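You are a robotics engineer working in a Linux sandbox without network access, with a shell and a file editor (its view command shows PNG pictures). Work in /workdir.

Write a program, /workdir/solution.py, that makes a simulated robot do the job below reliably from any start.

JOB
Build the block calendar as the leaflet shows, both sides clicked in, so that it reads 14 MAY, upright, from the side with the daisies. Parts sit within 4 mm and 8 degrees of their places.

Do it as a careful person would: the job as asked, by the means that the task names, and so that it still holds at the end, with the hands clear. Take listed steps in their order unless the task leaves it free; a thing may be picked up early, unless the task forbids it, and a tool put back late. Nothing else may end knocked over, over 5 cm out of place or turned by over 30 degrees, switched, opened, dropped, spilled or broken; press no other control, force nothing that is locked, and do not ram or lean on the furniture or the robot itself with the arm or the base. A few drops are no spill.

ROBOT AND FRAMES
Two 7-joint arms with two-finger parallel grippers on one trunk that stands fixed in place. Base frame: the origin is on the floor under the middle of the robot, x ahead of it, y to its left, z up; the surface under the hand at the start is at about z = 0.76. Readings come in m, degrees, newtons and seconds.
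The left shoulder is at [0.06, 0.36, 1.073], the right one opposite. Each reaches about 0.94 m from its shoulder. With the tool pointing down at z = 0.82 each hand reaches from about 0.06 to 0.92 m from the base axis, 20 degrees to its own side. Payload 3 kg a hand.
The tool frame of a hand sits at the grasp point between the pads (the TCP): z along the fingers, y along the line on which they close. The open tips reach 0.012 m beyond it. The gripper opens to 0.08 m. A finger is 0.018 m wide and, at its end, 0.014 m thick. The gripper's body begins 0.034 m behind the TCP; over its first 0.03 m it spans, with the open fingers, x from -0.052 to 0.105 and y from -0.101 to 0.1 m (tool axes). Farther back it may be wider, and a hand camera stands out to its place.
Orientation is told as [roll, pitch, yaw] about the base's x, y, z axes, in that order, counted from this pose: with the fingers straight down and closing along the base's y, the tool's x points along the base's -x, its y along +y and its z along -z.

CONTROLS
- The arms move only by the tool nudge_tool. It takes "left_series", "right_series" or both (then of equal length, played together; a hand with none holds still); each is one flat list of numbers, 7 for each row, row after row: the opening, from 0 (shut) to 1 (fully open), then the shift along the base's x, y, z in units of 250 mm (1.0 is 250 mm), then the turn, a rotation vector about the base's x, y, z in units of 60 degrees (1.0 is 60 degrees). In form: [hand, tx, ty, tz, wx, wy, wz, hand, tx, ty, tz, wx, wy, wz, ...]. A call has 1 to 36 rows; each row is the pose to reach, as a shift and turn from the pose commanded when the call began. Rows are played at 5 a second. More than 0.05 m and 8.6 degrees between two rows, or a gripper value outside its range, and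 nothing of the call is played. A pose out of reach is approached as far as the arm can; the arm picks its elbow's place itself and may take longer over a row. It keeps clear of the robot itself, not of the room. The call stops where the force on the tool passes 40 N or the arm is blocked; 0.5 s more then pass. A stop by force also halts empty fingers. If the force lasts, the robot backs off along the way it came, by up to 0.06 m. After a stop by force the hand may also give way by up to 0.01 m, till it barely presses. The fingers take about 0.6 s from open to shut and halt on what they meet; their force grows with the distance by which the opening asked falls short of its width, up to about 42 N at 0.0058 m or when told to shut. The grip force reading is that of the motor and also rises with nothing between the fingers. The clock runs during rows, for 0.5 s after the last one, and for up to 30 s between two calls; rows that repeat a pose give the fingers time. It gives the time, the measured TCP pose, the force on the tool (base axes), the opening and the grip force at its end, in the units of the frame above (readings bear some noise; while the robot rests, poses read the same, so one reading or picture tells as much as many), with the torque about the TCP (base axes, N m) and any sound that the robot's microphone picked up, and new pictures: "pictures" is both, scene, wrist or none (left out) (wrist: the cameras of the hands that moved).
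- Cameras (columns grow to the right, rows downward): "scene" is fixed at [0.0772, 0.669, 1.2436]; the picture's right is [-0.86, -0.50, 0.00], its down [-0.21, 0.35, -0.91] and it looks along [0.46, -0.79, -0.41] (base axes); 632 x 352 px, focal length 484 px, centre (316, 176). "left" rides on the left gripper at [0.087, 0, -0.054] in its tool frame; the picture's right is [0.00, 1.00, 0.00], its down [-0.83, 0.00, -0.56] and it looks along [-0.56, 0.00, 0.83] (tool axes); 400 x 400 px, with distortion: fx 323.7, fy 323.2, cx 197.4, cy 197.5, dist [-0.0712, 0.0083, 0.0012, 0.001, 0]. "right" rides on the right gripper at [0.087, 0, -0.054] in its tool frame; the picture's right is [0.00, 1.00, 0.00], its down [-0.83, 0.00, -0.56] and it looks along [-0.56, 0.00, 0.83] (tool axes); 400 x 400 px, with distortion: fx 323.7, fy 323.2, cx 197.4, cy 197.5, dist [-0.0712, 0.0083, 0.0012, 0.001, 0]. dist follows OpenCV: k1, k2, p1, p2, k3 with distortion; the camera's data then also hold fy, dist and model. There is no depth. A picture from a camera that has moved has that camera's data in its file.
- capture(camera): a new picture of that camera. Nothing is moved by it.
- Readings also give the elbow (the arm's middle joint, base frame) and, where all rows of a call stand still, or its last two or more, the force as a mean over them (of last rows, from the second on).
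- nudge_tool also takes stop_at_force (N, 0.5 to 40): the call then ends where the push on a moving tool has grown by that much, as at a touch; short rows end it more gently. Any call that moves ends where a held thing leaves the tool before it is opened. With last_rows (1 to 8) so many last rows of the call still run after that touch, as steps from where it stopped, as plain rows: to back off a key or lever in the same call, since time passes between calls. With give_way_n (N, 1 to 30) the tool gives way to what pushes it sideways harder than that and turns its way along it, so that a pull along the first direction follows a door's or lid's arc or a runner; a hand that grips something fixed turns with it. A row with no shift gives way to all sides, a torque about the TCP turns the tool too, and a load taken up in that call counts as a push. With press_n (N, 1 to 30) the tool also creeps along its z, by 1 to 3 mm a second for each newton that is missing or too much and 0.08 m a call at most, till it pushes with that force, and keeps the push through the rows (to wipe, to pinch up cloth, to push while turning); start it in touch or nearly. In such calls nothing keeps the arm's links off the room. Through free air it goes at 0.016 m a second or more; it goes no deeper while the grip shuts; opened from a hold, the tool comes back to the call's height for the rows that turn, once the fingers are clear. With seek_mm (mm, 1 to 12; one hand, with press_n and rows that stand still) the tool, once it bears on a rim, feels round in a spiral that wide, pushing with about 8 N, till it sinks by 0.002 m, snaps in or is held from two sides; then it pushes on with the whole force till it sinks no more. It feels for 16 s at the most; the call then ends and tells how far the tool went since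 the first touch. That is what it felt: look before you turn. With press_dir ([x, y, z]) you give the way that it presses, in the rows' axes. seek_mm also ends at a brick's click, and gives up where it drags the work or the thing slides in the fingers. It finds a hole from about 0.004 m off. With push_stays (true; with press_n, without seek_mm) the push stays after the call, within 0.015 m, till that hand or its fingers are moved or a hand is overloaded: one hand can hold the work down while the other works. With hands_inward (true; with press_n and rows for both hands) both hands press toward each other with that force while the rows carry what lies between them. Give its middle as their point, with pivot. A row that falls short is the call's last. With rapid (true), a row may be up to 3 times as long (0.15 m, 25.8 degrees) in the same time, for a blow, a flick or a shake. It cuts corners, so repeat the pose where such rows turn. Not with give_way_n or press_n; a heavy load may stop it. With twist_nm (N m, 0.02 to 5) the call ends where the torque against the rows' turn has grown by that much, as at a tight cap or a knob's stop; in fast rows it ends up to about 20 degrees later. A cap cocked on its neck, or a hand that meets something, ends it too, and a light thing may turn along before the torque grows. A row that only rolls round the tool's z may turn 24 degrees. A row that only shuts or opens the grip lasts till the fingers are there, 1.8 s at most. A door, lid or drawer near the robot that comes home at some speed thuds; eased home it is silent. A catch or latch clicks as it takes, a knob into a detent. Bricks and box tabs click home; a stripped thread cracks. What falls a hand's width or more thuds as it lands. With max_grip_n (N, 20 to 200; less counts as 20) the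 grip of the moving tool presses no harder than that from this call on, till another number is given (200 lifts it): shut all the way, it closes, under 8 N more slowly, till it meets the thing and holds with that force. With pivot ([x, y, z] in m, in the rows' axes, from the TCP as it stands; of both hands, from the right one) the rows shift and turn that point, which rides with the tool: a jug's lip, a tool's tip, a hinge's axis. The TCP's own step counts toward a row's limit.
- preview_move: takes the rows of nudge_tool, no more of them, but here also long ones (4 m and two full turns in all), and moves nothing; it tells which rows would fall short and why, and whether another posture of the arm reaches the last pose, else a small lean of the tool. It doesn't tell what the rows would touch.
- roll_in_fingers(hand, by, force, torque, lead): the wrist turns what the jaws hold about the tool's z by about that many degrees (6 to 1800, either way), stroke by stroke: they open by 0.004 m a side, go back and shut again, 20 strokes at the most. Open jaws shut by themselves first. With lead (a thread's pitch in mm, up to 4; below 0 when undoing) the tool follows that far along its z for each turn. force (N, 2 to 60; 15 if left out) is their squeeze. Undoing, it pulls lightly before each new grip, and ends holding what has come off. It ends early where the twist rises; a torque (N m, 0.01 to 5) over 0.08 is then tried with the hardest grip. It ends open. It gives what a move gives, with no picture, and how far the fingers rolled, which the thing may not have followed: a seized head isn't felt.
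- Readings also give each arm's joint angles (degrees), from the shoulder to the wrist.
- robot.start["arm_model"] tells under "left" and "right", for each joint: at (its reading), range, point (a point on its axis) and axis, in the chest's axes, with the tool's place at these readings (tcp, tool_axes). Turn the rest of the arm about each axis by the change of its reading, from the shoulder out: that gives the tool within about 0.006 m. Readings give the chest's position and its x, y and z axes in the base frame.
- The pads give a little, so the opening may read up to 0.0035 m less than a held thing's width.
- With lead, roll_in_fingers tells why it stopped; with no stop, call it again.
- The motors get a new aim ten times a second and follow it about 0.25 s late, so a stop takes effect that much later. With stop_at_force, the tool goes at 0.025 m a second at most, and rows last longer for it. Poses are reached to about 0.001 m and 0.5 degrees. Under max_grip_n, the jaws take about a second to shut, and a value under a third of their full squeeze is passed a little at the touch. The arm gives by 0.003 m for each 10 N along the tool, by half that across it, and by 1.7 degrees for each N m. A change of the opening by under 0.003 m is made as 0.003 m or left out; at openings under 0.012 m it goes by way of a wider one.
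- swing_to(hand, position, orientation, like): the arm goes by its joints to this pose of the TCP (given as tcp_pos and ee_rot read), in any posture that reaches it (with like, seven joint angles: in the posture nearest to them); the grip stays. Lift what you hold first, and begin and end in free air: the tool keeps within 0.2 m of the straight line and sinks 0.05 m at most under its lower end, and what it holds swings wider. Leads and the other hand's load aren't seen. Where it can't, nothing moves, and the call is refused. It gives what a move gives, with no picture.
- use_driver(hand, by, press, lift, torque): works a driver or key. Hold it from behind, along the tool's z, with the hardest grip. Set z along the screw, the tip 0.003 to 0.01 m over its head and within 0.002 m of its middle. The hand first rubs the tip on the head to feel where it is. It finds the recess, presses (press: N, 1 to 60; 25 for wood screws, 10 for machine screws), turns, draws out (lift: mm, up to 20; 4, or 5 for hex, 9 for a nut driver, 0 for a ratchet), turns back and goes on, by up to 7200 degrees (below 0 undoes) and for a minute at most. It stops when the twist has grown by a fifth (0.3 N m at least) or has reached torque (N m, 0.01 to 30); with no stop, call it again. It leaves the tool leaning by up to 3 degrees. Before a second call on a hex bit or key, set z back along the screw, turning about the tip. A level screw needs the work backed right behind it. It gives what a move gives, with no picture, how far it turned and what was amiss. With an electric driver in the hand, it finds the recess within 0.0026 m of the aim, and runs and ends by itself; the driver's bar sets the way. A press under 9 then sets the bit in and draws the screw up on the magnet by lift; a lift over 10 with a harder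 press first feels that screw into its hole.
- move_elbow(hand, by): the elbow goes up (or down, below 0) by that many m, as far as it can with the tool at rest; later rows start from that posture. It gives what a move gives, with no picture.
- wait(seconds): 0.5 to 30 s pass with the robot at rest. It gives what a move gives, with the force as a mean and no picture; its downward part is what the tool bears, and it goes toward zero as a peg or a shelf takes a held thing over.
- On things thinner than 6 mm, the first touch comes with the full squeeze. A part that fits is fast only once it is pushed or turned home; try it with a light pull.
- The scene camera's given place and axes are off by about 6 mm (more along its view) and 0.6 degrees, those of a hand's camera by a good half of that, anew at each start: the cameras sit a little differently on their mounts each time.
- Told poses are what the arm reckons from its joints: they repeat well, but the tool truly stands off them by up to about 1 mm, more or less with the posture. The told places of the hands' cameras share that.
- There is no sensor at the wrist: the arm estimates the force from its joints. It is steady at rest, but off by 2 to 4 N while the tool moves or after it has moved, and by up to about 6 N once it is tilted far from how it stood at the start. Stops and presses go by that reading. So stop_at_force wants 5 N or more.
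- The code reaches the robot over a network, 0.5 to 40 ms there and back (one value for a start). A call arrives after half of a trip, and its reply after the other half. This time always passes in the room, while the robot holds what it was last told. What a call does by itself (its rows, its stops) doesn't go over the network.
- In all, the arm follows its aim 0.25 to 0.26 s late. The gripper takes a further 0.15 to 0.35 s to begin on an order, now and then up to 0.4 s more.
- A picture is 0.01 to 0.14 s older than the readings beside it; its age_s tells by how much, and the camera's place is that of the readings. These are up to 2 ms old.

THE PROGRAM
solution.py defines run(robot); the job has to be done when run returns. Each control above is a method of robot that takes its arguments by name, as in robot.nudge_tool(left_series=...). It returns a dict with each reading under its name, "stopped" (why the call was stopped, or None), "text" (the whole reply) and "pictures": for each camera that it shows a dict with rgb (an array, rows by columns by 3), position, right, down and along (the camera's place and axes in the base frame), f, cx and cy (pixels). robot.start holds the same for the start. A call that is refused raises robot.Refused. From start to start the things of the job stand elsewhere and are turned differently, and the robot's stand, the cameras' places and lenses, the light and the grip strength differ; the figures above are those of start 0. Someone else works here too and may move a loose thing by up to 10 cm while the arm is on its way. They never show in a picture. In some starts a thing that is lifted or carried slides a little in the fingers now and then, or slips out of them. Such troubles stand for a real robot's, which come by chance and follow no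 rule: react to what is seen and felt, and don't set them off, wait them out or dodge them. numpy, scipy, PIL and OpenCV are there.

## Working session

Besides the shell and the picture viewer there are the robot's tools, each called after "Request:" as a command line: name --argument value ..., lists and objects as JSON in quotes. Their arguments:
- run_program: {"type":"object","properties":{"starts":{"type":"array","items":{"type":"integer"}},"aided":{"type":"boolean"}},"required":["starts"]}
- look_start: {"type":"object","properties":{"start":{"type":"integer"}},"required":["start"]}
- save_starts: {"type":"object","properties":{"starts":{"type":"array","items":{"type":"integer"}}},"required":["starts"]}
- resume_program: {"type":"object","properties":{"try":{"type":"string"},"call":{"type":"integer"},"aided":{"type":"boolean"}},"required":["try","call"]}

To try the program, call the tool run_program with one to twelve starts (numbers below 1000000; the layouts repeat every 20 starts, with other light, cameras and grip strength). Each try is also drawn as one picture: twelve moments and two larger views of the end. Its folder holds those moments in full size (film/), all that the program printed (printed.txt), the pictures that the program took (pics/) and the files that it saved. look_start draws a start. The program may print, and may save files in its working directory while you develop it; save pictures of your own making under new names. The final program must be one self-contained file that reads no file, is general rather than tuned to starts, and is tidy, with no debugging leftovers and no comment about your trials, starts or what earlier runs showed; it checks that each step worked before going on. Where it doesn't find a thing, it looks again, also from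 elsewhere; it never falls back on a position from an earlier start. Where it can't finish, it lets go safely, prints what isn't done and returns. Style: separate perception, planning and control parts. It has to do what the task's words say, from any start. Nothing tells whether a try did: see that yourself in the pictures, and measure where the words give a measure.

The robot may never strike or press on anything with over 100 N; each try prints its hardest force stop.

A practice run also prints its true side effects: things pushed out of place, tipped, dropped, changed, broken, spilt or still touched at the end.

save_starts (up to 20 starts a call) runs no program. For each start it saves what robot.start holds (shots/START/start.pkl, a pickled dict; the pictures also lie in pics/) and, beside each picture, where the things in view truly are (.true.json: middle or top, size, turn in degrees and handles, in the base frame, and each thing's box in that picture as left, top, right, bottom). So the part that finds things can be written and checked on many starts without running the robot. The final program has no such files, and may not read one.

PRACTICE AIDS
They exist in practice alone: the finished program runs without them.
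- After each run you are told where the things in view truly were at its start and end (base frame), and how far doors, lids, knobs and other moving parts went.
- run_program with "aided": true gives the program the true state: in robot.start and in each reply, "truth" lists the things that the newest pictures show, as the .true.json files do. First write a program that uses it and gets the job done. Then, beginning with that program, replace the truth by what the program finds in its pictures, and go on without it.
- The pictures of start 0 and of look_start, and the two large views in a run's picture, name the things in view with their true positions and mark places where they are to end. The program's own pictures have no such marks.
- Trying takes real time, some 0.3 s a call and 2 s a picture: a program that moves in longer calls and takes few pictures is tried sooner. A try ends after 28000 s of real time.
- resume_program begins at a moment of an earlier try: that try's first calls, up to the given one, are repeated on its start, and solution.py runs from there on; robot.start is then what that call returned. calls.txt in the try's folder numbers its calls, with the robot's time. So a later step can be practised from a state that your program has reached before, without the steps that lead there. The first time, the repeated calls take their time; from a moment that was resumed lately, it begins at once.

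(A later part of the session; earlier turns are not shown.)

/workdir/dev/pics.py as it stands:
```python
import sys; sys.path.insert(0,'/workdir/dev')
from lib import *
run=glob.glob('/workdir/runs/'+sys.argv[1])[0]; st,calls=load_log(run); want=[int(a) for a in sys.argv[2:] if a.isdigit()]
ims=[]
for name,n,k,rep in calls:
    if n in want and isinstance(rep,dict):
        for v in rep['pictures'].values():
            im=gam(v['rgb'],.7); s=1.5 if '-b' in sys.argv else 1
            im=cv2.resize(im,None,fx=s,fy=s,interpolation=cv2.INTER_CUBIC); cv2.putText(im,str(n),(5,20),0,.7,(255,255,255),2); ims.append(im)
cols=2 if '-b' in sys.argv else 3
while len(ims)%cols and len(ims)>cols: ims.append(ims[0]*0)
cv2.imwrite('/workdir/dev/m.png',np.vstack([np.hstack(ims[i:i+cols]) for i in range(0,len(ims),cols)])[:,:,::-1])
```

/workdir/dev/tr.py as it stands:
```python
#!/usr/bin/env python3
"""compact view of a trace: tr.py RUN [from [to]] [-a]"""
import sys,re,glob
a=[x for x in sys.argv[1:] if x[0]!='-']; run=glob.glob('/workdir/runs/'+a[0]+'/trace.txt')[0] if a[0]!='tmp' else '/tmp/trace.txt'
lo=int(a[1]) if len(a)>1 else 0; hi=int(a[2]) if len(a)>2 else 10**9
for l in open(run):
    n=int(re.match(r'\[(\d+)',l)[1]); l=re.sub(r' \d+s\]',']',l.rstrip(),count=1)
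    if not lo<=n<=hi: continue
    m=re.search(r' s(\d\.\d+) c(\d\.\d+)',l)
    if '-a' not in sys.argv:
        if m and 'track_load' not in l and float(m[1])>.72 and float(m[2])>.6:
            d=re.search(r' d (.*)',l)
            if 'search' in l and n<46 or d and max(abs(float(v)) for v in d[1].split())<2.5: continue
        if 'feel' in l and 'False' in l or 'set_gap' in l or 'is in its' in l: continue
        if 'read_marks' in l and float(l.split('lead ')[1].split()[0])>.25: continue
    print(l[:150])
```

Request:
run_program --starts '[12,0,13,5,6,7]' --aided true

```text
start 12: the program ran to its end; ended at 584 s after 303 calls; force stops 0; side effects: none; picture: runs/026_start12/film.png
truly, at the start (base frame, m): green month bar middle [0.795, -0.183, 0.766], turned -88.0 degrees; orange month bar middle [0.56, 0.129, 0.772], turned 113.0 degrees; yellow month bar middle [0.668, -0.03, 0.772], turned -42.0 degrees; pink date cube middle [0.608, 0.367, 0.785], turned -92.0 degrees; blue date cube middle [0.703, 0.205, 0.785], turned -111.0 degrees; calendar roof middle [0.579, -0.19, 0.771], turned 98.0 degrees; calendar side middle [0.715, 0.333, 0.809], turned -90.0 degrees; calendar side middle [0.715, 0.287, 0.809], turned -90.0 degrees; teal work board middle [0.645, 0.11, 0.77], turned -90.0 degrees; calendar plinth middle [0.677, 0.11, 0.78], turned -90.0 degrees; box lid middle [0.87, -0.26, 0.857], turned -90.0 degrees
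truly, at the end (base frame, m): yellow month bar middle [0.674, 0.111, 0.788], turned -90.0 degrees; pink date cube middle [0.685, 0.131, 0.813], turned -90.0 degrees; blue date cube middle [0.686, 0.093, 0.813], turned -90.0 degrees; calendar roof middle [0.686, 0.111, 0.842], turned 90.0 degrees; calendar side middle [0.686, 0.154, 0.811], turned -90.0 degrees; calendar side middle [0.686, 0.068, 0.811], turned -90.0 degrees
truly, parts that move: lemon print bag clip lever turns from 0 (shut) to 20 (open) degrees: -0 at the start, -0 to -0 on the way, -0 at the end; top right drawer cabinet drawer slides from 0 (shut) to 315 (open) mm: 0 at the start, 0 to 0 on the way, 0 at the end; embosser lever turns from -22 (shut) to 2 (open) degrees: -22 at the start, -22 to -22 on the way, -22 at the end; label maker print key slides from 0 (shut) to 2 (open) mm: -0 at the start, -0 to -0 on the way, -0 at the end; second right drawer cabinet drawer slides from 0 (shut) to 315 (open) mm: 0 at the start, 0 to 0 on the way, 0 at the end; grey floral bag clip lever turns from 0 (shut) to 20 (open) degrees: -0 at the start, -0 to -0 on the way, -0 at the end
[98] Trying again: there is no way to move the green bar.
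[105] Trying again: there is no room for the fingers at the green bar.
[169] Trying again: the orange bar isn't where it was.
[302] The calendar is built and reads 14 MAY.

start 0: the program ran to its end; ended at 614 s after 313 calls; force stops 0; side effects: none; picture: runs/026_start0/film.png
truly, at the start (base frame, m): green month bar middle [0.471, -0.348, 0.772], turned -19.0 degrees; orange month bar middle [0.647, -0.184, 0.772], turned -85.0 degrees; yellow month bar middle [0.639, 0.007, 0.772], turned -84.0 degrees; pink date cube middle [0.485, 0.022, 0.785], turned 163.0 degrees; blue date cube middle [0.589, 0.283, 0.783], turned 50.0 degrees; calendar roof middle [0.462, -0.202, 0.771], turned 108.0 degrees; calendar side middle [0.615, 0.183, 0.809], turned -90.0 degrees; calendar side middle [0.615, 0.137, 0.809], turned -90.0 degrees; calendar plinth middle [0.577, -0.04, 0.78], turned -90.0 degrees; teal work board middle [0.545, -0.04, 0.77], turned -90.0 degrees; calendar leaflet middle [0.776, -0.041, 0.893], turned -90.0 degrees; box lid middle [0.77, -0.41, 0.857], turned -90.0 degrees; blue card offcut middle [0.81, -0.27, 0.76], turned -28.0 degrees; gift box middle [0.77, -0.41, 0.808], turned -90.0 degrees; long marker cap middle [0.771, 0.282, 0.775], turned 83.0 degrees
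truly, at the end (base frame, m): yellow month bar middle [0.577, -0.062, 0.788], turned -89.0 degrees; pink date cube middle [0.589, -0.042, 0.813], turned -89.0 degrees; blue date cube middle [0.591, -0.081, 0.813], turned -89.0 degrees; calendar roof middle [0.59, -0.063, 0.842], turned 91.0 degrees; calendar side middle [0.589, -0.019, 0.811], turned -89.0 degrees; calendar side middle [0.59, -0.105, 0.811], turned -88.0 degrees; box lid middle [0.77, -0.41, 0.857], turned -90.0 degrees; gift box middle [0.77, -0.41, 0.808], turned -90.0 degrees
truly, parts that move: lemon print bag clip lever turns from 0 (shut) to 20 (open) degrees: -0 at the start, -0 to -0 on the way, -0 at the end; top right drawer cabinet drawer slides from 0 (shut) to 315 (open) mm: 0 at the start, 0 to 0 on the way, 0 at the end; biscuit clip lever turns from 0 (shut) to 16 (open) degrees: -0 at the start, -0 to -0 on the way, -0 at the end; embosser lever turns from -22 (shut) to 2 (open) degrees: -22 at the start, -22 to -22 on the way, -22 at the end; second right drawer cabinet drawer slides from 0 (shut) to 315 (open) mm: 0 at the start, 0 to 0 on the way, 0 at the end; grey floral bag clip lever turns from 0 (shut) to 20 (open) degrees: -0 at the start, -0 to -0 on the way, -0 at the end; correction tape supply reel turns from 0 (shut) to 360 (open) degrees: -0 at the start, -0 to -0 on the way, -0 at the end
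[270] Trying again: the blue cube isn't where it was.
[312] The calendar is built and reads 14 MAY.

start 13: the program ran to its end; ended at 504 s after 261 calls; force stops 0; side effects: none; picture: runs/026_start13/film.png
truly, at the start (base frame, m): green month bar middle [0.63, -0.26, 0.772], turned -105.0 degrees; orange month bar middle [0.668, -0.004, 0.772], turned -13.0 degrees; yellow month bar middle [0.779, -0.228, 0.772], turned 21.0 degrees; pink date cube middle [0.633, 0.068, 0.785], turned -89.0 degrees; blue date cube middle [0.733, 0.149, 0.785], turned -89.0 degrees; calendar roof middle [0.67, -0.09, 0.771], turned -90.0 degrees; calendar side middle [0.815, 0.183, 0.809], turned -90.0 degrees; calendar side middle [0.815, 0.137, 0.809], turned -90.0 degrees; calendar plinth middle [0.777, -0.04, 0.78], turned -90.0 degrees; teal work board middle [0.745, -0.04, 0.77], turned -90.0 degrees; box lid middle [0.97, -0.41, 0.857], turned -90.0 degrees; calendar leaflet middle [0.976, -0.041, 0.893], turned -90.0 degrees; gift box middle [0.97, -0.41, 0.808], turned -90.0 degrees
truly, at the end (base frame, m): yellow month bar middle [0.776, -0.047, 0.788], turned -87.0 degrees; pink date cube middle [0.786, -0.027, 0.813], turned -87.0 degrees; blue date cube middle [0.789, -0.065, 0.813], turned -87.0 degrees; calendar roof middle [0.788, -0.047, 0.842], turned -87.0 degrees; calendar side middle [0.786, -0.004, 0.811], turned -87.0 degrees; calendar side middle [0.79, -0.089, 0.811], turned -87.0 degrees
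truly, parts that move: lemon print bag clip lever turns from 0 (shut) to 20 (open) degrees: -0 at the start, -0 to -0 on the way, -0 at the end; top right drawer cabinet drawer slides from 0 (shut) to 315 (open) mm: 0 at the start, 0 to 0 on the way, 0 at the end; second right drawer cabinet drawer slides from 0 (shut) to 315 (open) mm: 0 at the start, 0 to 0 on the way, 0 at the end
[260] The calendar is built and reads 14 MAY.

start 5: the program ran to its end; ended at 1388 s after 735 calls; force stops 0; side effects: none; picture: runs/026_start5/film.png
truly, at the start (base frame, m): green month bar middle [0.683, -0.141, 0.772], turned 38.0 degrees; orange month bar middle [0.615, -0.052, 0.772], turned -32.0 degrees; yellow month bar middle [0.695, -0.055, 0.772], turned 60.0 degrees; pink date cube middle [0.647, 0.417, 0.785], turned -12.0 degrees; blue date cube middle [0.659, 0.284, 0.785], turned -15.0 degrees; calendar roof middle [0.59, 0.075, 0.771], turned -88.0 degrees; calendar side middle [0.765, 0.333, 0.809], turned -90.0 degrees; calendar side middle [0.765, 0.287, 0.809], turned -90.0 degrees; teal work board middle [0.695, 0.11, 0.77], turned -90.0 degrees; calendar plinth middle [0.727, 0.11, 0.78], turned -90.0 degrees
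truly, at the end (base frame, m): yellow month bar middle [0.728, 0.111, 0.788], turned -91.0 degrees; pink date cube middle [0.742, 0.131, 0.813], turned -91.0 degrees; blue date cube middle [0.741, 0.092, 0.813], turned -90.0 degrees; calendar roof middle [0.656, -0.099, 0.771], turned -90.0 degrees; calendar side middle [0.741, 0.154, 0.811], turned -91.0 degrees; calendar side middle [0.741, 0.068, 0.811], turned -90.0 degrees
truly, parts that move: lemon print bag clip lever turns from 0 (shut) to 20 (open) degrees: -0 at the start, -0 to -0 on the way, -0 at the end; top right drawer cabinet drawer slides from 0 (shut) to 315 (open) mm: 0 at the start, 0 to 0 on the way, 0 at the end; biscuit clip lever turns from 0 (shut) to 16 (open) degrees: -0 at the start, -0 to -0 on the way, -0 at the end; second right drawer cabinet drawer slides from 0 (shut) to 315 (open) mm: 0 at the start, 0 to 0 on the way, 0 at the end; grey floral bag clip lever turns from 0 (shut) to 20 (open) degrees: -0 at the start, -0 to -0 on the way, -0 at the end; third right drawer cabinet drawer slides from 0 (shut) to 315 (open) mm: 0 at the start, 0 to 0 on the way, 0 at the end
[199] Trying again: the pink cube slipped out of the fingers.
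[270] Trying again: the roof slipped out of the fingers.
[299] Trying again: the calendar doesn't look as the leaflet shows.
[358] Trying again: the green bar isn't in sight.
[389] Trying again: the green bar isn't in sight.
[420] Trying again: the green bar isn't in sight.
[451] Trying again: the green bar isn't in sight.
[482] Trying again: the green bar isn't in sight.
[513] Trying again: the green bar isn't in sight.
[544] Trying again: the green bar isn't in sight.
[576] Trying again: the green bar isn't in sight.
[608] Trying again: the green bar isn't in sight.
[639] Trying again: the green bar isn't in sight.
[670] Trying again: the green bar isn't in sight.
[703] Trying again: the green bar isn't in sight.
[734] Trying again: the green bar isn't in sight.
[734] Not finished, as the green bar isn't in sight. Not in place: green bar, orange bar, yellow bar, pink cube, blue cube, roof.

start 6: the program ran to its end; ended at 528 s after 279 calls; force stops 0; side effects: none; picture: runs/026_start6/film.png
truly, at the start (base frame, m): green month bar middle [0.546, -0.272, 0.772], turned 71.0 degrees; orange month bar middle [0.616, -0.282, 0.772], turned -40.0 degrees; yellow month bar middle [0.62, -0.18, 0.772], turned -40.0 degrees; pink date cube middle [0.48, -0.217, 0.785], turned 91.0 degrees; blue date cube middle [0.481, 0.231, 0.785], turned 0.0 degrees; calendar roof middle [0.519, -0.006, 0.771], turned -114.0 degrees; calendar side middle [0.665, 0.183, 0.809], turned -90.0 degrees; calendar side middle [0.665, 0.137, 0.809], turned -90.0 degrees; calendar plinth middle [0.627, -0.04, 0.78], turned -90.0 degrees; teal work board middle [0.595, -0.04, 0.77], turned -90.0 degrees; box lid middle [0.82, -0.41, 0.857], turned -90.0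 degrees
truly, at the end (base frame, m): green month bar middle [0.655, -0.047, 0.788], turned 91.0 degrees; orange month bar middle [0.643, -0.048, 0.788], turned -89.0 degrees; yellow month bar middle [0.63, -0.048, 0.788], turned -89.0 degrees; pink date cube middle [0.643, -0.027, 0.813], turned -89.0 degrees; blue date cube middle [0.643, -0.067, 0.813], turned -89.0 degrees; calendar roof middle [0.643, -0.047, 0.842], turned -89.0 degrees; calendar side middle [0.642, -0.004, 0.811], turned -89.0 degrees; calendar side middle [0.643, -0.09, 0.811], turned -89.0 degrees
truly, parts that move: lemon print bag clip lever turns from 0 (shut) to 20 (open) degrees: -0 at the start, -0 to -0 on the way, -0 at the end; top right drawer cabinet drawer slides from 0 (shut) to 315 (open) mm: 0 at the start, 0 to 0 on the way, 0 at the end; second right drawer cabinet drawer slides from 0 (shut) to 315 (open) mm: 0 at the start, 0 to 0 on the way, 0 at the end; grey floral bag clip lever turns from 0 (shut) to 20 (open) degrees: -0 at the start, -0 to -0 on the way, -0 at the end; embosser lever turns from -22 (shut) to 2 (open) degrees: -22 at the start, -22 to -22 on the way, -22 at the end; biscuit clip lever turns from 0 (shut) to 16 (open) degrees: -0 at the start, -0 to -0 on the way, -0 at the end; third right drawer cabinet drawer slides from 0 (shut) to 315 (open) mm: 0 at the start, 0 to 0 on the way, 0 at the end
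[278] The calendar is built and reads 14 MAY.

start 7: the program ran to its end; ended at 984 s after 496 calls; force stops 0; side effects: none; picture: runs/026_start7/film.png
truly, at the start (base frame, m): green month bar middle [0.634, 0.042, 0.772], turned -47.0 degrees; orange month bar middle [0.766, -0.2, 0.772], turned -177.0 degrees; yellow month bar middle [0.661, -0.303, 0.772], turned 75.0 degrees; pink date cube middle [0.637, 0.12, 0.785], turned 136.0 degrees; blue date cube middle [0.681, 0.243, 0.785], turned -177.0 degrees; calendar roof middle [0.641, -0.18, 0.771], turned 59.0 degrees; calendar side middle [0.765, 0.183, 0.809], turned -90.0 degrees; calendar side middle [0.765, 0.137, 0.809], turned -90.0 degrees; calendar plinth middle [0.727, -0.04, 0.78], turned -90.0 degrees; teal work board middle [0.695, -0.04, 0.77], turned -90.0 degrees; calendar leaflet middle [0.926, -0.041, 0.893], turned -90.0 degrees; box lid middle [0.92, -0.41, 0.857], turned -90.0 degrees; gift box middle [0.92, -0.41, 0.808], turned -90.0 degrees; blue card offcut middle [0.96, -0.27, 0.76], turned -28.0 degrees
truly, at the end (base frame, m): pink date cube middle [0.737, -0.018, 0.813], turned -90.0 degrees; calendar roof middle [0.737, -0.038, 0.842], turned 90.0 degrees; calendar side middle [0.736, 0.005, 0.811], turned -90.0 degrees; calendar side middle [0.737, -0.081, 0.811], turned -90.0 degrees
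truly, parts that move: lemon print bag clip lever turns from 0 (shut) to 20 (open) degrees: -0 at the start, -0 to -0 on the way, -0 at the end; label maker print key slides from 0 (shut) to 2 (open) mm: -0 at the start, -0 to -0 on the way, -0 at the end; top right drawer cabinet drawer slides from 0 (shut) to 315 (open) mm: 0 at the start, 0 to 0 on the way, 0 at the end; grey floral bag clip lever turns from 0 (shut) to 20 (open) degrees: -0 at the start, -0 to -0 on the way, -0 at the end; biscuit clip lever turns from 0 (shut) to 16 (open) degrees: -0 at the start, -0 to -0 on the way, -0 at the end; crystal pen top turns from 0 (shut) to 180 (open) degrees: -0 at the start, -0 to -0 on the way, -0 at the end; correction tape supply reel turns from 0 (shut) to 360 (open) degrees: -0 at the start, -0 to -0 on the way, -0 at the end; embosser lever turns from -22 (shut) to 2 (open) degrees: -22 at the start, -22 to -22 on the way, -22 at the end
[98] Trying again: the fingers didn't close on the green bar.
[196] Trying again: the yellow bar slipped out of the fingers.
[307] Trying again: the roof slipped out of the fingers.
[323] Trying again: the roof slipped out of the fingers.
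[357] Trying again: the roof isn't seen well enough.
[376] Trying again: there is no way to move the roof.
[388] Trying again: there is no way to move the roof.
[392] Trying again: there is no way to move the roof.
[406] Trying again: there is no way to move the roof.
[415] Trying again: there is no way to move the roof.
[419] Trying again: there is no way to move the roof.
[450] Trying again: the roof isn't where it was.
[455] Trying again: there is no way to move the roof.
[475] Trying again: there is no way to move the roof.
[495] Trying again: there is no way to move the roof.
[495] Not finished, as there is no way to move the roof. Not in place: roof.
```

```bash
cd /workdir; python3 dev/tr.py 026_start5 255 362 | cut -c1-140; python3 dev/pics.py 026_start5 $(grep capture runs/026_start5/calls.txt | awk '$1>=290 && $1<=304{print $1}')
```

```text
[260] track_calendar s0.96 c0.37 v1.07 n64 d -0.1 1.6 -0.0 0.1 -0.0 -0.4
[260] sits blue cube True off -1.3 1.2 0.5 -0.0 -0.0 0.3
[262] sits roof False off 39.4 -148.7 -70.8 -0.1 0.1 2.8
[262] TRANSFER roof left w50 [ 0.  0. 10.] [0.591 0.075 0.78 ] yaw -88 tilt 0 -> [0.74  0.113 0.851] yaw -91 tilt 0 True
[270] _call left stopped in row 6 (left hand): the held thing left the tool; the commanded pose is now the measured one | -0.1 -0.0 0.1 -0.1
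[270] >> Trying again: the roof slipped out of the fingers.
[274] search roof s0.94 c0.93 v1.00 n48 dbt0.04 at [0.592 0.076 0.77 ]
[274] hunt roof lead [0.592 0.076 0.77 ]
[276] sits roof False off 38.6 -148.2 -71.0 -0.0 0.1 3.1
[276] TRANSFER roof right w50 [-10.   0.  11.] [0.592 0.066 0.781] yaw 92 tilt 15 -> [0.741 0.102 0.852] yaw 89 tilt 15 True
[287] track_load roof s0.93 c0.84 v1.00 n81 d(tool) -2.0 -0.0 0.2 -0.0 -0.1 -0.3
[288] feel right True z 0.8646 err 0.1 0.0 13.4 0.0 0.1 0.1 F [-1.0, 0.3, 0.6]
[289] seek () {} z 0.8515 F [-2.0, -0.3, 1.9]  stopped in row 3 (right hand): it sank and bears again, or is held from two sides; the com
[295] sits roof True off -0.1 0.5 -0.3 -0.1 0.1 0.1
[297] sits right side True off -0.1 0.2 -0.1 -0.0 -0.0 0.4
[297] looks_right right side True []
[297] sits left side False off -1.0 2.8 -1.5 -0.1 -0.0 -0.4
[297] looks_right left side False []
[297] looks_right green bar True []
[297] looks_right orange bar True []
[297] sits yellow bar True off -0.5 0.7 0.1 -0.1 -0.1 -0.1
[297] looks_right yellow bar True [np.float32(0.41)]
[297] sits pink cube True off 0.2 1.1 -0.0 -0.0 -0.1 -1.4
[297] looks_right pink cube True [np.float32(0.5)]
[297] sits blue cube True off -1.3 0.3 0.8 -2.2 0.9 0.1
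[297] looks_right blue cube True [np.float32(0.44)]
[297] sits roof True off 0.4 1.3 -0.4 -0.5 -0.0 0.1
[297] looks_right roof True []
[298] sits right side True off 0.0 0.4 -0.1 0.0 -0.1 0.5
[298] looks_right right side True []
[298] sits left side False off -1.0 3.0 -1.5 -0.0 0.0 -0.6
[298] looks_right left side False []
[298] looks_right green bar True []
[298] looks_right orange bar True []
[298] sits yellow bar True off -0.5 0.7 0.2 -0.1 -0.1 -0.2
[298] looks_right yellow bar True [np.float32(0.4), np.float32(0.4)]
[298] sits pink cube True off 0.3 1.2 -0.0 -0.1 -0.1 -1.8
[298] looks_right pink cube True [np.float32(0.5), np.float32(0.5)]
[298] sits blue cube True off -0.9 1.0 -0.0 0.0 -0.1 -0.9
[298] looks_right blue cube True [np.float32(0.45), np.float32(0.45)]
[298] sits roof True off 0.4 1.3 -0.5 -0.5 -0.0 -0.1
[298] looks_right roof True []
[299] sits right side True off 0.1 0.6 -0.2 0.0 -0.1 0.4
[299] looks_right right side True []
[299] sits left side False off -0.9 2.9 -1.4 -0.0 0.0 -0.6
[299] looks_right left side False []
[299] looks_right green bar True []
[299] looks_right orange bar True []
[299] sits yellow bar True off -0.5 0.7 0.3 -0.1 -0.1 -0.2
[299] looks_right yellow bar True [np.float32(0.4), np.float32(0.4), np.float32(0.4)]
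[299] sits pink cube True off 0.6 0.6 0.6 -0.3 -0.3 -2.7
[299] looks_right pink cube True [np.float32(0.48), np.float32(0.48), np.float32(0.48)]
[299] sits blue cube True off -1.0 1.0 -0.1 0.1 -0.2 -0.5
[299] looks_right blue cube True [np.float32(0.46), np.float32(0.46), np.float32(0.46)]
[299] sits roof True off 0.4 1.3 -0.5 -0.6 -0.0 -0.1
[299] looks_right roof True []
[299] >> Trying again: the calendar doesn't look as the leaflet shows.
[302] sits left side False off 0.4 2.6 -1.6 -0.1 0.0 -0.1
[304] track_calendar s0.96 c0.37 v0.34 n21 d -0.1 -0.2 0.2 -0.1 0.0 -0.0
[304] TRANSFER roof left w50 [ 0.  0. 10.] [0.741 0.111 0.85 ] yaw -91 tilt 0 -> [ 0.656 -0.1    0.78 ] yaw -90 tilt 0 False
[315] track_load roof s0.99 c0.78 v0.90 n81 d(tool) -1.4 0.1 -0.0 -0.1 -0.1 -0.0
[323] track_calendar s0.91 c0.28 v0.91 n54 d 1.0 -0.2 0.5 0.1 -0.0 -0.0
[323] sits left side True off 0.1 -0.2 -2.1 -0.0 -0.0 -0.1
[324] track_calendar s0.94 c0.39 v1.21 n72 d 0.0 -0.0 -0.1 0.0 0.0 0.1
[326] search_tumbled green bar s0.00 c0.00 v0.00 n0 n=2 at [0.753 0.112 0.788] tilt 0 d 0.0 0.0 0.3 -0.1 -0.1 0.0
[328] search orange bar s0.43 c0.49 v1.00 n28 dbt0.05 at [0.711 0.133 0.787]
[328] search_tumbled green bar s0.00 c0.00 v0.00 n0 n=3 at [0.753 0.112 0.787] tilt 0 d 0.0 0.0 0.2 -0.1 -0.1 0.0
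[329] search orange bar s0.42 c0.50 v1.00 n28 dbt0.05 at [0.711 0.133 0.787]
[333] search orange bar s0.53 c0.55 v1.00 n28 dbt0.05 at [0.702 0.138 0.8  ]
[338] search orange bar s0.57 c0.51 v1.00 n16 dbt0.06 at [0.703 0.126 0.788]
[343] search orange bar s0.50 c0.48 v0.85 n20 dbt0.04 at [0.724 0.162 0.789]
[348] search yellow bar s0.76 c0.87 v0.47 n11 dbt0.01 at [0.729 0.112 0.788]
[348] search orange bar s0.62 c0.41 v1.00 n20 dbt0.05 at [0.693 0.124 0.8  ]
[353] search orange bar s0.69 c0.47 v1.00 n25 dbt0.07 at [0.702 0.131 0.787]
[358] search orange bar s0.72 c0.51 v1.00 n17 dbt0.06 at [0.702 0.128 0.788]
[358] >> Trying again: the green bar isn't in sight.
[360] search orange bar s0.56 c0.53 v1.00 n22 dbt0.08 at [0.692 0.112 0.8  ]
```

View /workdir/dev/m.png

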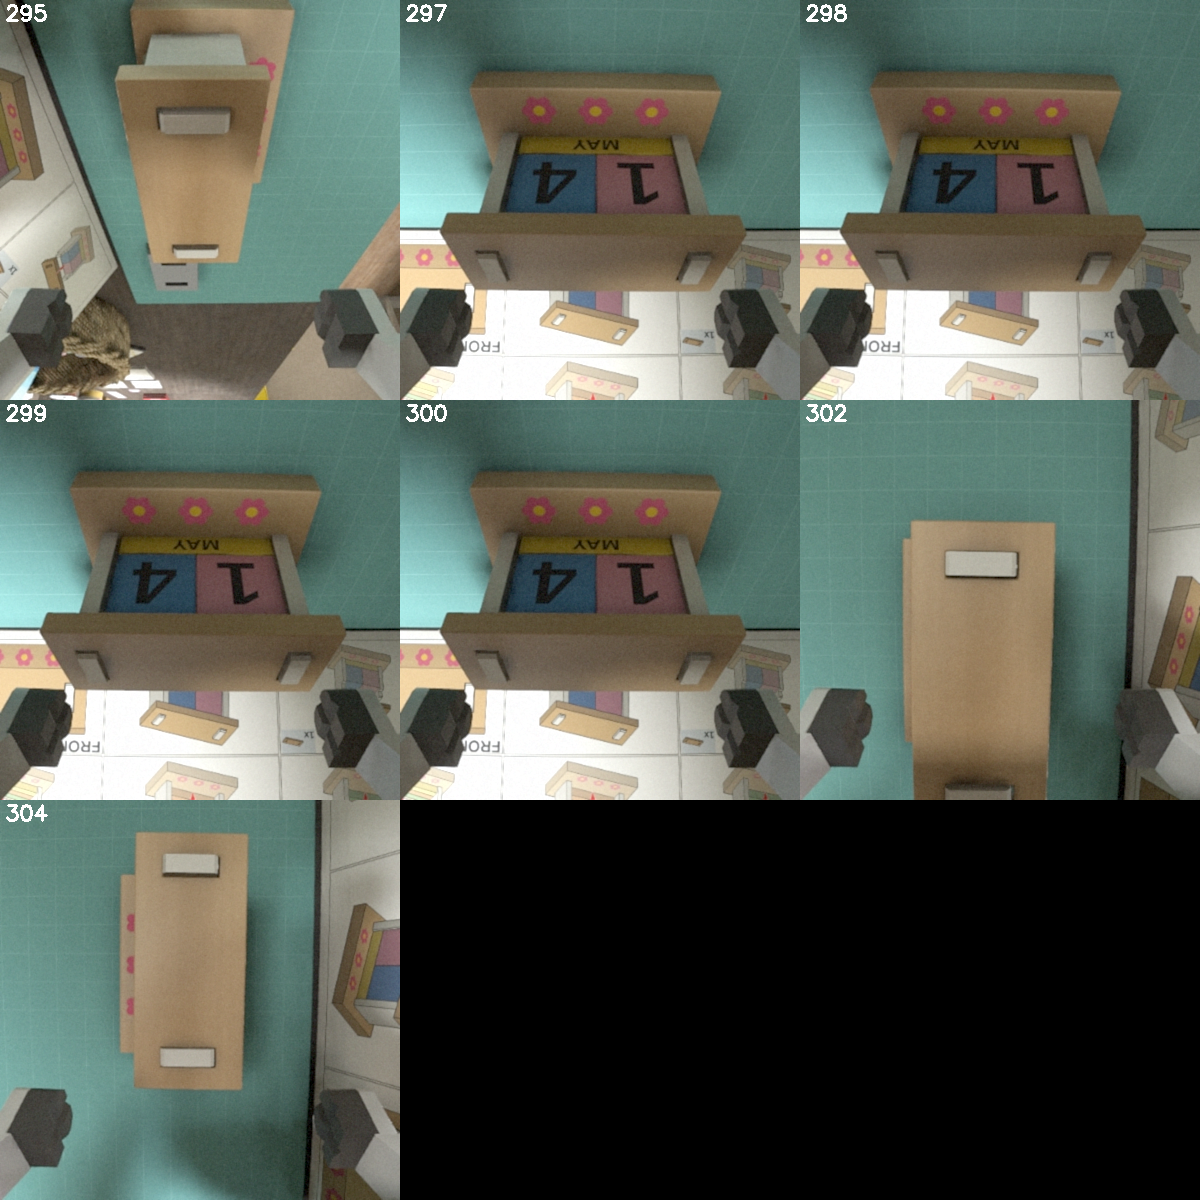

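```bash
cd /workdir; python3 dev/tr.py 026_start7 298 392 | cut -c1-150; python3 dev/pics.py 026_start7 $(grep capture runs/026_start7/calls.txt | awk '$1>=323 && $1<=332 || $1>=370 && $1<=374{print $1}')
```

```text
[298] sits roof False off 141.2 -95.4 -71.1 -0.1 0.1 -31.6
[298] TRANSFER roof right w50 [ 0.  0. 10.] [ 0.64  -0.18   0.779] yaw 59 tilt 0 -> [ 0.735 -0.038  0.85 ] yaw 90 tilt 0 True
[307] _call right stopped in row 6 (right hand): the held thing left the tool; the commanded pose is now the measured one | -0.6 -0.1 0.4 0.2 0.2 0.1 
[307] >> Trying again: the roof slipped out of the fingers.
[311] search roof s0.99 c0.77 v1.00 n47 dbt0.00 at [ 0.639 -0.179  0.77 ]
[311] hunt roof lead [ 0.639 -0.179  0.77 ]
[313] sits roof False off 141.2 -97.6 -70.6 -0.0 -0.2 -31.8
[313] TRANSFER roof left w50 [-8.  0. 10.] [ 0.635 -0.185  0.78 ] yaw -122 tilt 0 -> [ 0.736 -0.045  0.85 ] yaw -90 tilt 0 True
[323] _call left stopped in row 22 (left hand): the held thing left the tool; the commanded pose is now the measured one | 0.2 0.2 0.1 0.1 0.0 0.1 q [
[323] >> Trying again: the roof slipped out of the fingers.
[327] search roof s0.61 c0.68 v0.85 n44 dbt0.07 at [ 0.537 -0.127  0.764]
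[327] track roof s0.61 c0.68 v0.85 n44 d 0.1 -0.1 -0.0 -0.0 -1.8 -0.4
[327] hunt roof lead [ 0.537 -0.127  0.764]
[329] track roof s0.50 c0.76 v1.00 n56 d -4.5 -3.4 0.2 0.1 -0.2 0.5
[329] search roof s0.50 c0.89 v1.00 n39 dbt0.16 at [ 0.532 -0.21   0.765]
[331] track roof s0.36 c0.16 v1.00 n65 d 2.2 -1.5 -0.2 -0.2 -0.0 2.7
[333] search roof s0.55 c0.69 v1.00 n46 dbt0.07 at [ 0.537 -0.185  0.763]
[333] search roof s0.55 c0.69 v1.00 n46 dbt0.07 at [ 0.537 -0.185  0.763]
[333] hunt roof lead [ 0.537 -0.185  0.763]
[335] track roof s0.41 c0.24 v1.00 n62 d -1.8 -4.2 0.7 -0.9 -0.4 0.4
[335] search roof s0.50 c0.43 v1.00 n52 dbt0.05 at [ 0.535 -0.245  0.765]
[335] track roof s0.41 c0.45 v1.00 n52 d -0.2 -0.8 -1.5 0.0 -3.8 0.0
[337] track roof s0.47 c0.17 v1.00 n65 d -0.3 5.3 -0.2 0.0 -0.1 0.2
[337] search roof s0.50 c0.42 v1.00 n53 dbt0.03 at [ 0.534 -0.3    0.764]
[337] track roof s0.40 c0.37 v1.00 n54 d 0.1 5.3 -0.4 -1.0 -1.7 0.7
[339] track roof s0.33 c0.43 v1.00 n53 d -1.4 -1.1 -0.2 -1.2 -1.7 0.9
[339] search roof s0.59 c0.79 v0.84 n45 dbt0.14 at [ 0.525 -0.378  0.763]
[339] track roof s0.56 c0.57 v1.00 n103 d 0.4 -2.3 1.2 -2.0 -0.1 1.7
[339] track roof s0.35 c0.46 v1.00 n105 d 0.1 -0.4 -0.4 -1.2 -1.7 0.9
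[339] search_tumbled roof s0.56 c0.57 v1.00 n103 n=2 at [ 0.484 -0.296  0.832] tilt 19 d -49.9 4.8 67.6 48.2 -62.4 -70.2
[341] search roof s0.85 c0.92 v0.23 n24 dbt0.05 at [ 0.698 -0.061  0.841]
[341] search roof s0.85 c0.92 v0.23 n24 dbt0.05 at [ 0.698 -0.061  0.841]
[351] search roof s0.38 c0.73 v0.85 n34 dbt0.03 at [ 0.7   -0.037  0.787]
[351] search roof s0.38 c0.73 v0.85 n34 dbt0.03 at [ 0.7   -0.037  0.787]
[351] hunt roof lead [ 0.698 -0.061  0.841]
[353] track roof s0.24 c0.29 v1.00 n57 d 1.1 -1.5 -0.3 1.0 -0.9 0.9
[353] search roof s0.55 c0.67 v0.90 n46 dbt0.09 at [ 0.706 -0.058  0.84 ]
[355] track_calendar s0.77 c0.00 v0.39 n23 d -0.1 0.2 -0.3 0.0 0.0 -0.1
[355] track roof s0.11 c0.39 v1.00 n53 d 0.4 3.4 -0.3 1.0 -0.9 -0.2
[355] search roof s0.46 c0.50 v0.69 n26 dbt0.07 at [ 0.536 -0.081  0.764]
[355] track roof s0.24 c0.62 v1.00 n115 d -0.1 -2.6 0.1 -8.0 23.0 1.0
[355] track roof s0.14 c0.31 v1.00 n108 d 1.3 -2.9 -0.3 1.0 -0.9 0.9
[355] search_tumbled roof s0.24 c0.62 v1.00 n115 n=2 at [ 0.713 -0.045  0.861] tilt 0 d 15.6 15.5 19.8 0.6 89.1 -0.6
[357] track_calendar s0.72 c0.83 v0.99 n59 d 0.0 0.2 -0.2 -0.1 0.0 -0.1
[357] track roof s0.23 c0.37 v1.00 n77 d -0.3 -2.0 -0.5 1.0 -1.0 0.3
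[357] track roof s0.32 c0.50 v0.72 n92 d 0.9 -3.5 -0.2 10.3 17.7 1.9
[357] track roof s0.18 c0.33 v1.00 n188 d 0.1 -1.7 -0.2 1.0 -1.0 0.8
[357] search_tumbled roof s0.32 c0.50 v0.72 n92 n=3 at [ 0.758 -0.075  0.839] tilt 0 d 60.7 -14.0 -2.6 -69.2 67.6 -68.7
[357] >> Trying again: the roof isn't seen well enough.
[359] search roof s0.43 c0.83 v0.96 n37 dbt0.14 at [ 0.534 -0.224  0.764]
[359] search roof s0.43 c0.83 v0.96 n37 dbt0.14 at [ 0.534 -0.224  0.764]
[362] track_calendar s0.72 c0.79 v1.04 n62 d -0.0 0.4 0.1 -0.0 0.0 -0.0
[362] search roof s0.54 c0.71 v0.80 n40 dbt0.09 at [ 0.538 -0.049  0.765]
[362] search roof s0.54 c0.71 v0.80 n40 dbt0.09 at [ 0.538 -0.049  0.765]
[367] search roof s0.57 c0.64 v1.00 n25 dbt0.13 at [ 0.765 -0.026  0.841]
[367] search roof s0.57 c0.64 v1.00 n25 dbt0.13 at [ 0.765 -0.026  0.841]
[367] hunt roof lead [ 0.538 -0.049  0.765]
[369] track roof s0.38 c0.54 v1.00 n62 d -0.5 3.5 -1.0 1.5 -1.7 -2.5
[369] search roof s0.44 c0.55 v0.80 n30 dbt0.04 at [ 0.696 -0.025  0.787]
[371] track roof s0.43 c0.38 v1.00 n60 d -4.6 -7.1 -1.2 1.4 -1.6 -1.2
[371] search roof s0.62 c0.57 v0.38 n13 dbt0.05 at [ 0.695 -0.05   0.787]
[371] track roof s0.36 c0.46 v1.00 n125 d -0.9 2.1 -1.2 1.5 -1.7 -1.7
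[371] search_tumbled roof s0.77 c0.75 v1.00 n69 n=2 at [ 0.532 -0.03   0.792] tilt 32 d -5.7 18.9 27.3 5.0 56.8 4.7
[371] sits roof False off -8.9 -203.7 -48.7 -58.5 4.0 6.2
[376] search_gift_box s0.52 c0.77 v1.00 n136 at (array([ 0.9193, -0.4087,  0.8581]), np.float64(0.20955599624342455))
[376] >> Trying again: there is no way to move the roof.
[378] track roof s0.50 c0.44 v1.00 n28 d 4.5 0.0 -8.2 -7.0 31.4 -1.6
[378] search roof s0.41 c0.88 v0.52 n24 dbt0.12 at [ 0.531 -0.182  0.764]
[380] track roof s0.82 c0.62 v1.00 n36 d -3.3 -0.2 -1.4 -5.5 -0.7 -2.8
[380] search roof s0.83 c0.60 v0.64 n20 dbt0.04 at [ 0.694 -0.025  0.787]
[380] track roof s0.56 c0.53 v1.00 n119 d 0.0 -0.3 -0.0 0.0 0.0 0.0
[380] track roof s0.36 c0.56 v1.00 n90 d 0.1 -1.0 -0.1 0.8 -0.0 0.6
[380] search_tumbled roof s0.56 c0.53 v1.00 n119 n=2 at [0.539 0.011 0.782] tilt 42 d 10.2 41.3 -8.6 -0.8 -9.6 -1.0
[382] track roof s0.53 c0.36 v1.00 n69 d -1.7 0.3 0.3 -0.2 12.0 0.1
[382] search roof s0.54 c0.74 v1.00 n30 dbt0.09 at [ 0.715 -0.019  0.843]
[382] track roof s0.31 c0.72 v1.00 n163 d 1.2 -3.0 -9.0 -5.7 27.3 -2.6
[382] track roof s0.35 c0.42 v1.00 n187 d -2.3 -3.4 -5.9 -0.7 32.5 -0.4
[382] search_tumbled roof s0.31 c0.72 v1.00 n163 n=3 at [ 0.468 -0.048  0.783] tilt 0 d -60.6 -18.2 -7.4 -1.0 31.9 -0.5
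[384] search roof s0.49 c0.68 v0.57 n20 dbt0.05 at [ 0.697 -0.055  0.787]
[384] search roof s0.49 c0.68 v0.57 n20 dbt0.05 at [ 0.697 -0.055  0.787]
[384] hunt roof lead [ 0.697 -0.055  0.787]
[386] track roof s0.53 c0.49 v0.87 n47 d -0.7 -1.9 1.6 1.1 11.9 1.2
[386] search roof s0.41 c0.73 v1.00 n40 dbt0.09 at [ 0.768 -0.047  0.84 ]
[388] track roof s0.36 c0.43 v1.00 n61 d -7.9 0.6 -1.5 0.2 -1.2 -0.3
[388] search roof s0.66 c0.83 v0.43 n10 dbt0.11 at [0.536 0.139 0.765]
[388] track roof s0.56 c0.71 v0.72 n56 d -0.2 0.0 0.1 0.0 0.1 0.0
[388] track roof s0.36 c0.42 v0.78 n92 d 8.8 0.7 -1.6 0.1 -1.2 -0.1
[388] search_tumbled roof s0.56 c0.71 v0.72 n56 n=2 at [ 0.768 -0.039  0.822] tilt 29 d 71.0 15.7 34.4 -0.3 59.7 -3.5
[388] sits roof False off 2.1 32.3 -19.2 -60.8 -0.2 -3.5
[388] >> Trying again: there is no way to move the roof.
[390] track roof s0.58 c0.72 v0.97 n48 d -6.1 -0.7 -0.9 5.1 14.4 3.7
[390] search roof s0.97 c0.90 v0.31 n7 dbt0.13 at [0.723 0.083 0.77 ]
[392] track_calendar s0.72 c0.67 v0.47 n28 d -0.3 -0.0 -0.2 -0.0 -0.1 0.4
[392] track roof s0.72 c0.87 v0.74 n46 d -6.2 1.2 -2.7 -3.2 14.7 -0.9
[392] sits roof False off 1.3 20.2 -22.5 89.9 -0.7 -0.6
[392] >> Trying again: there is no way to move the roof.
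```

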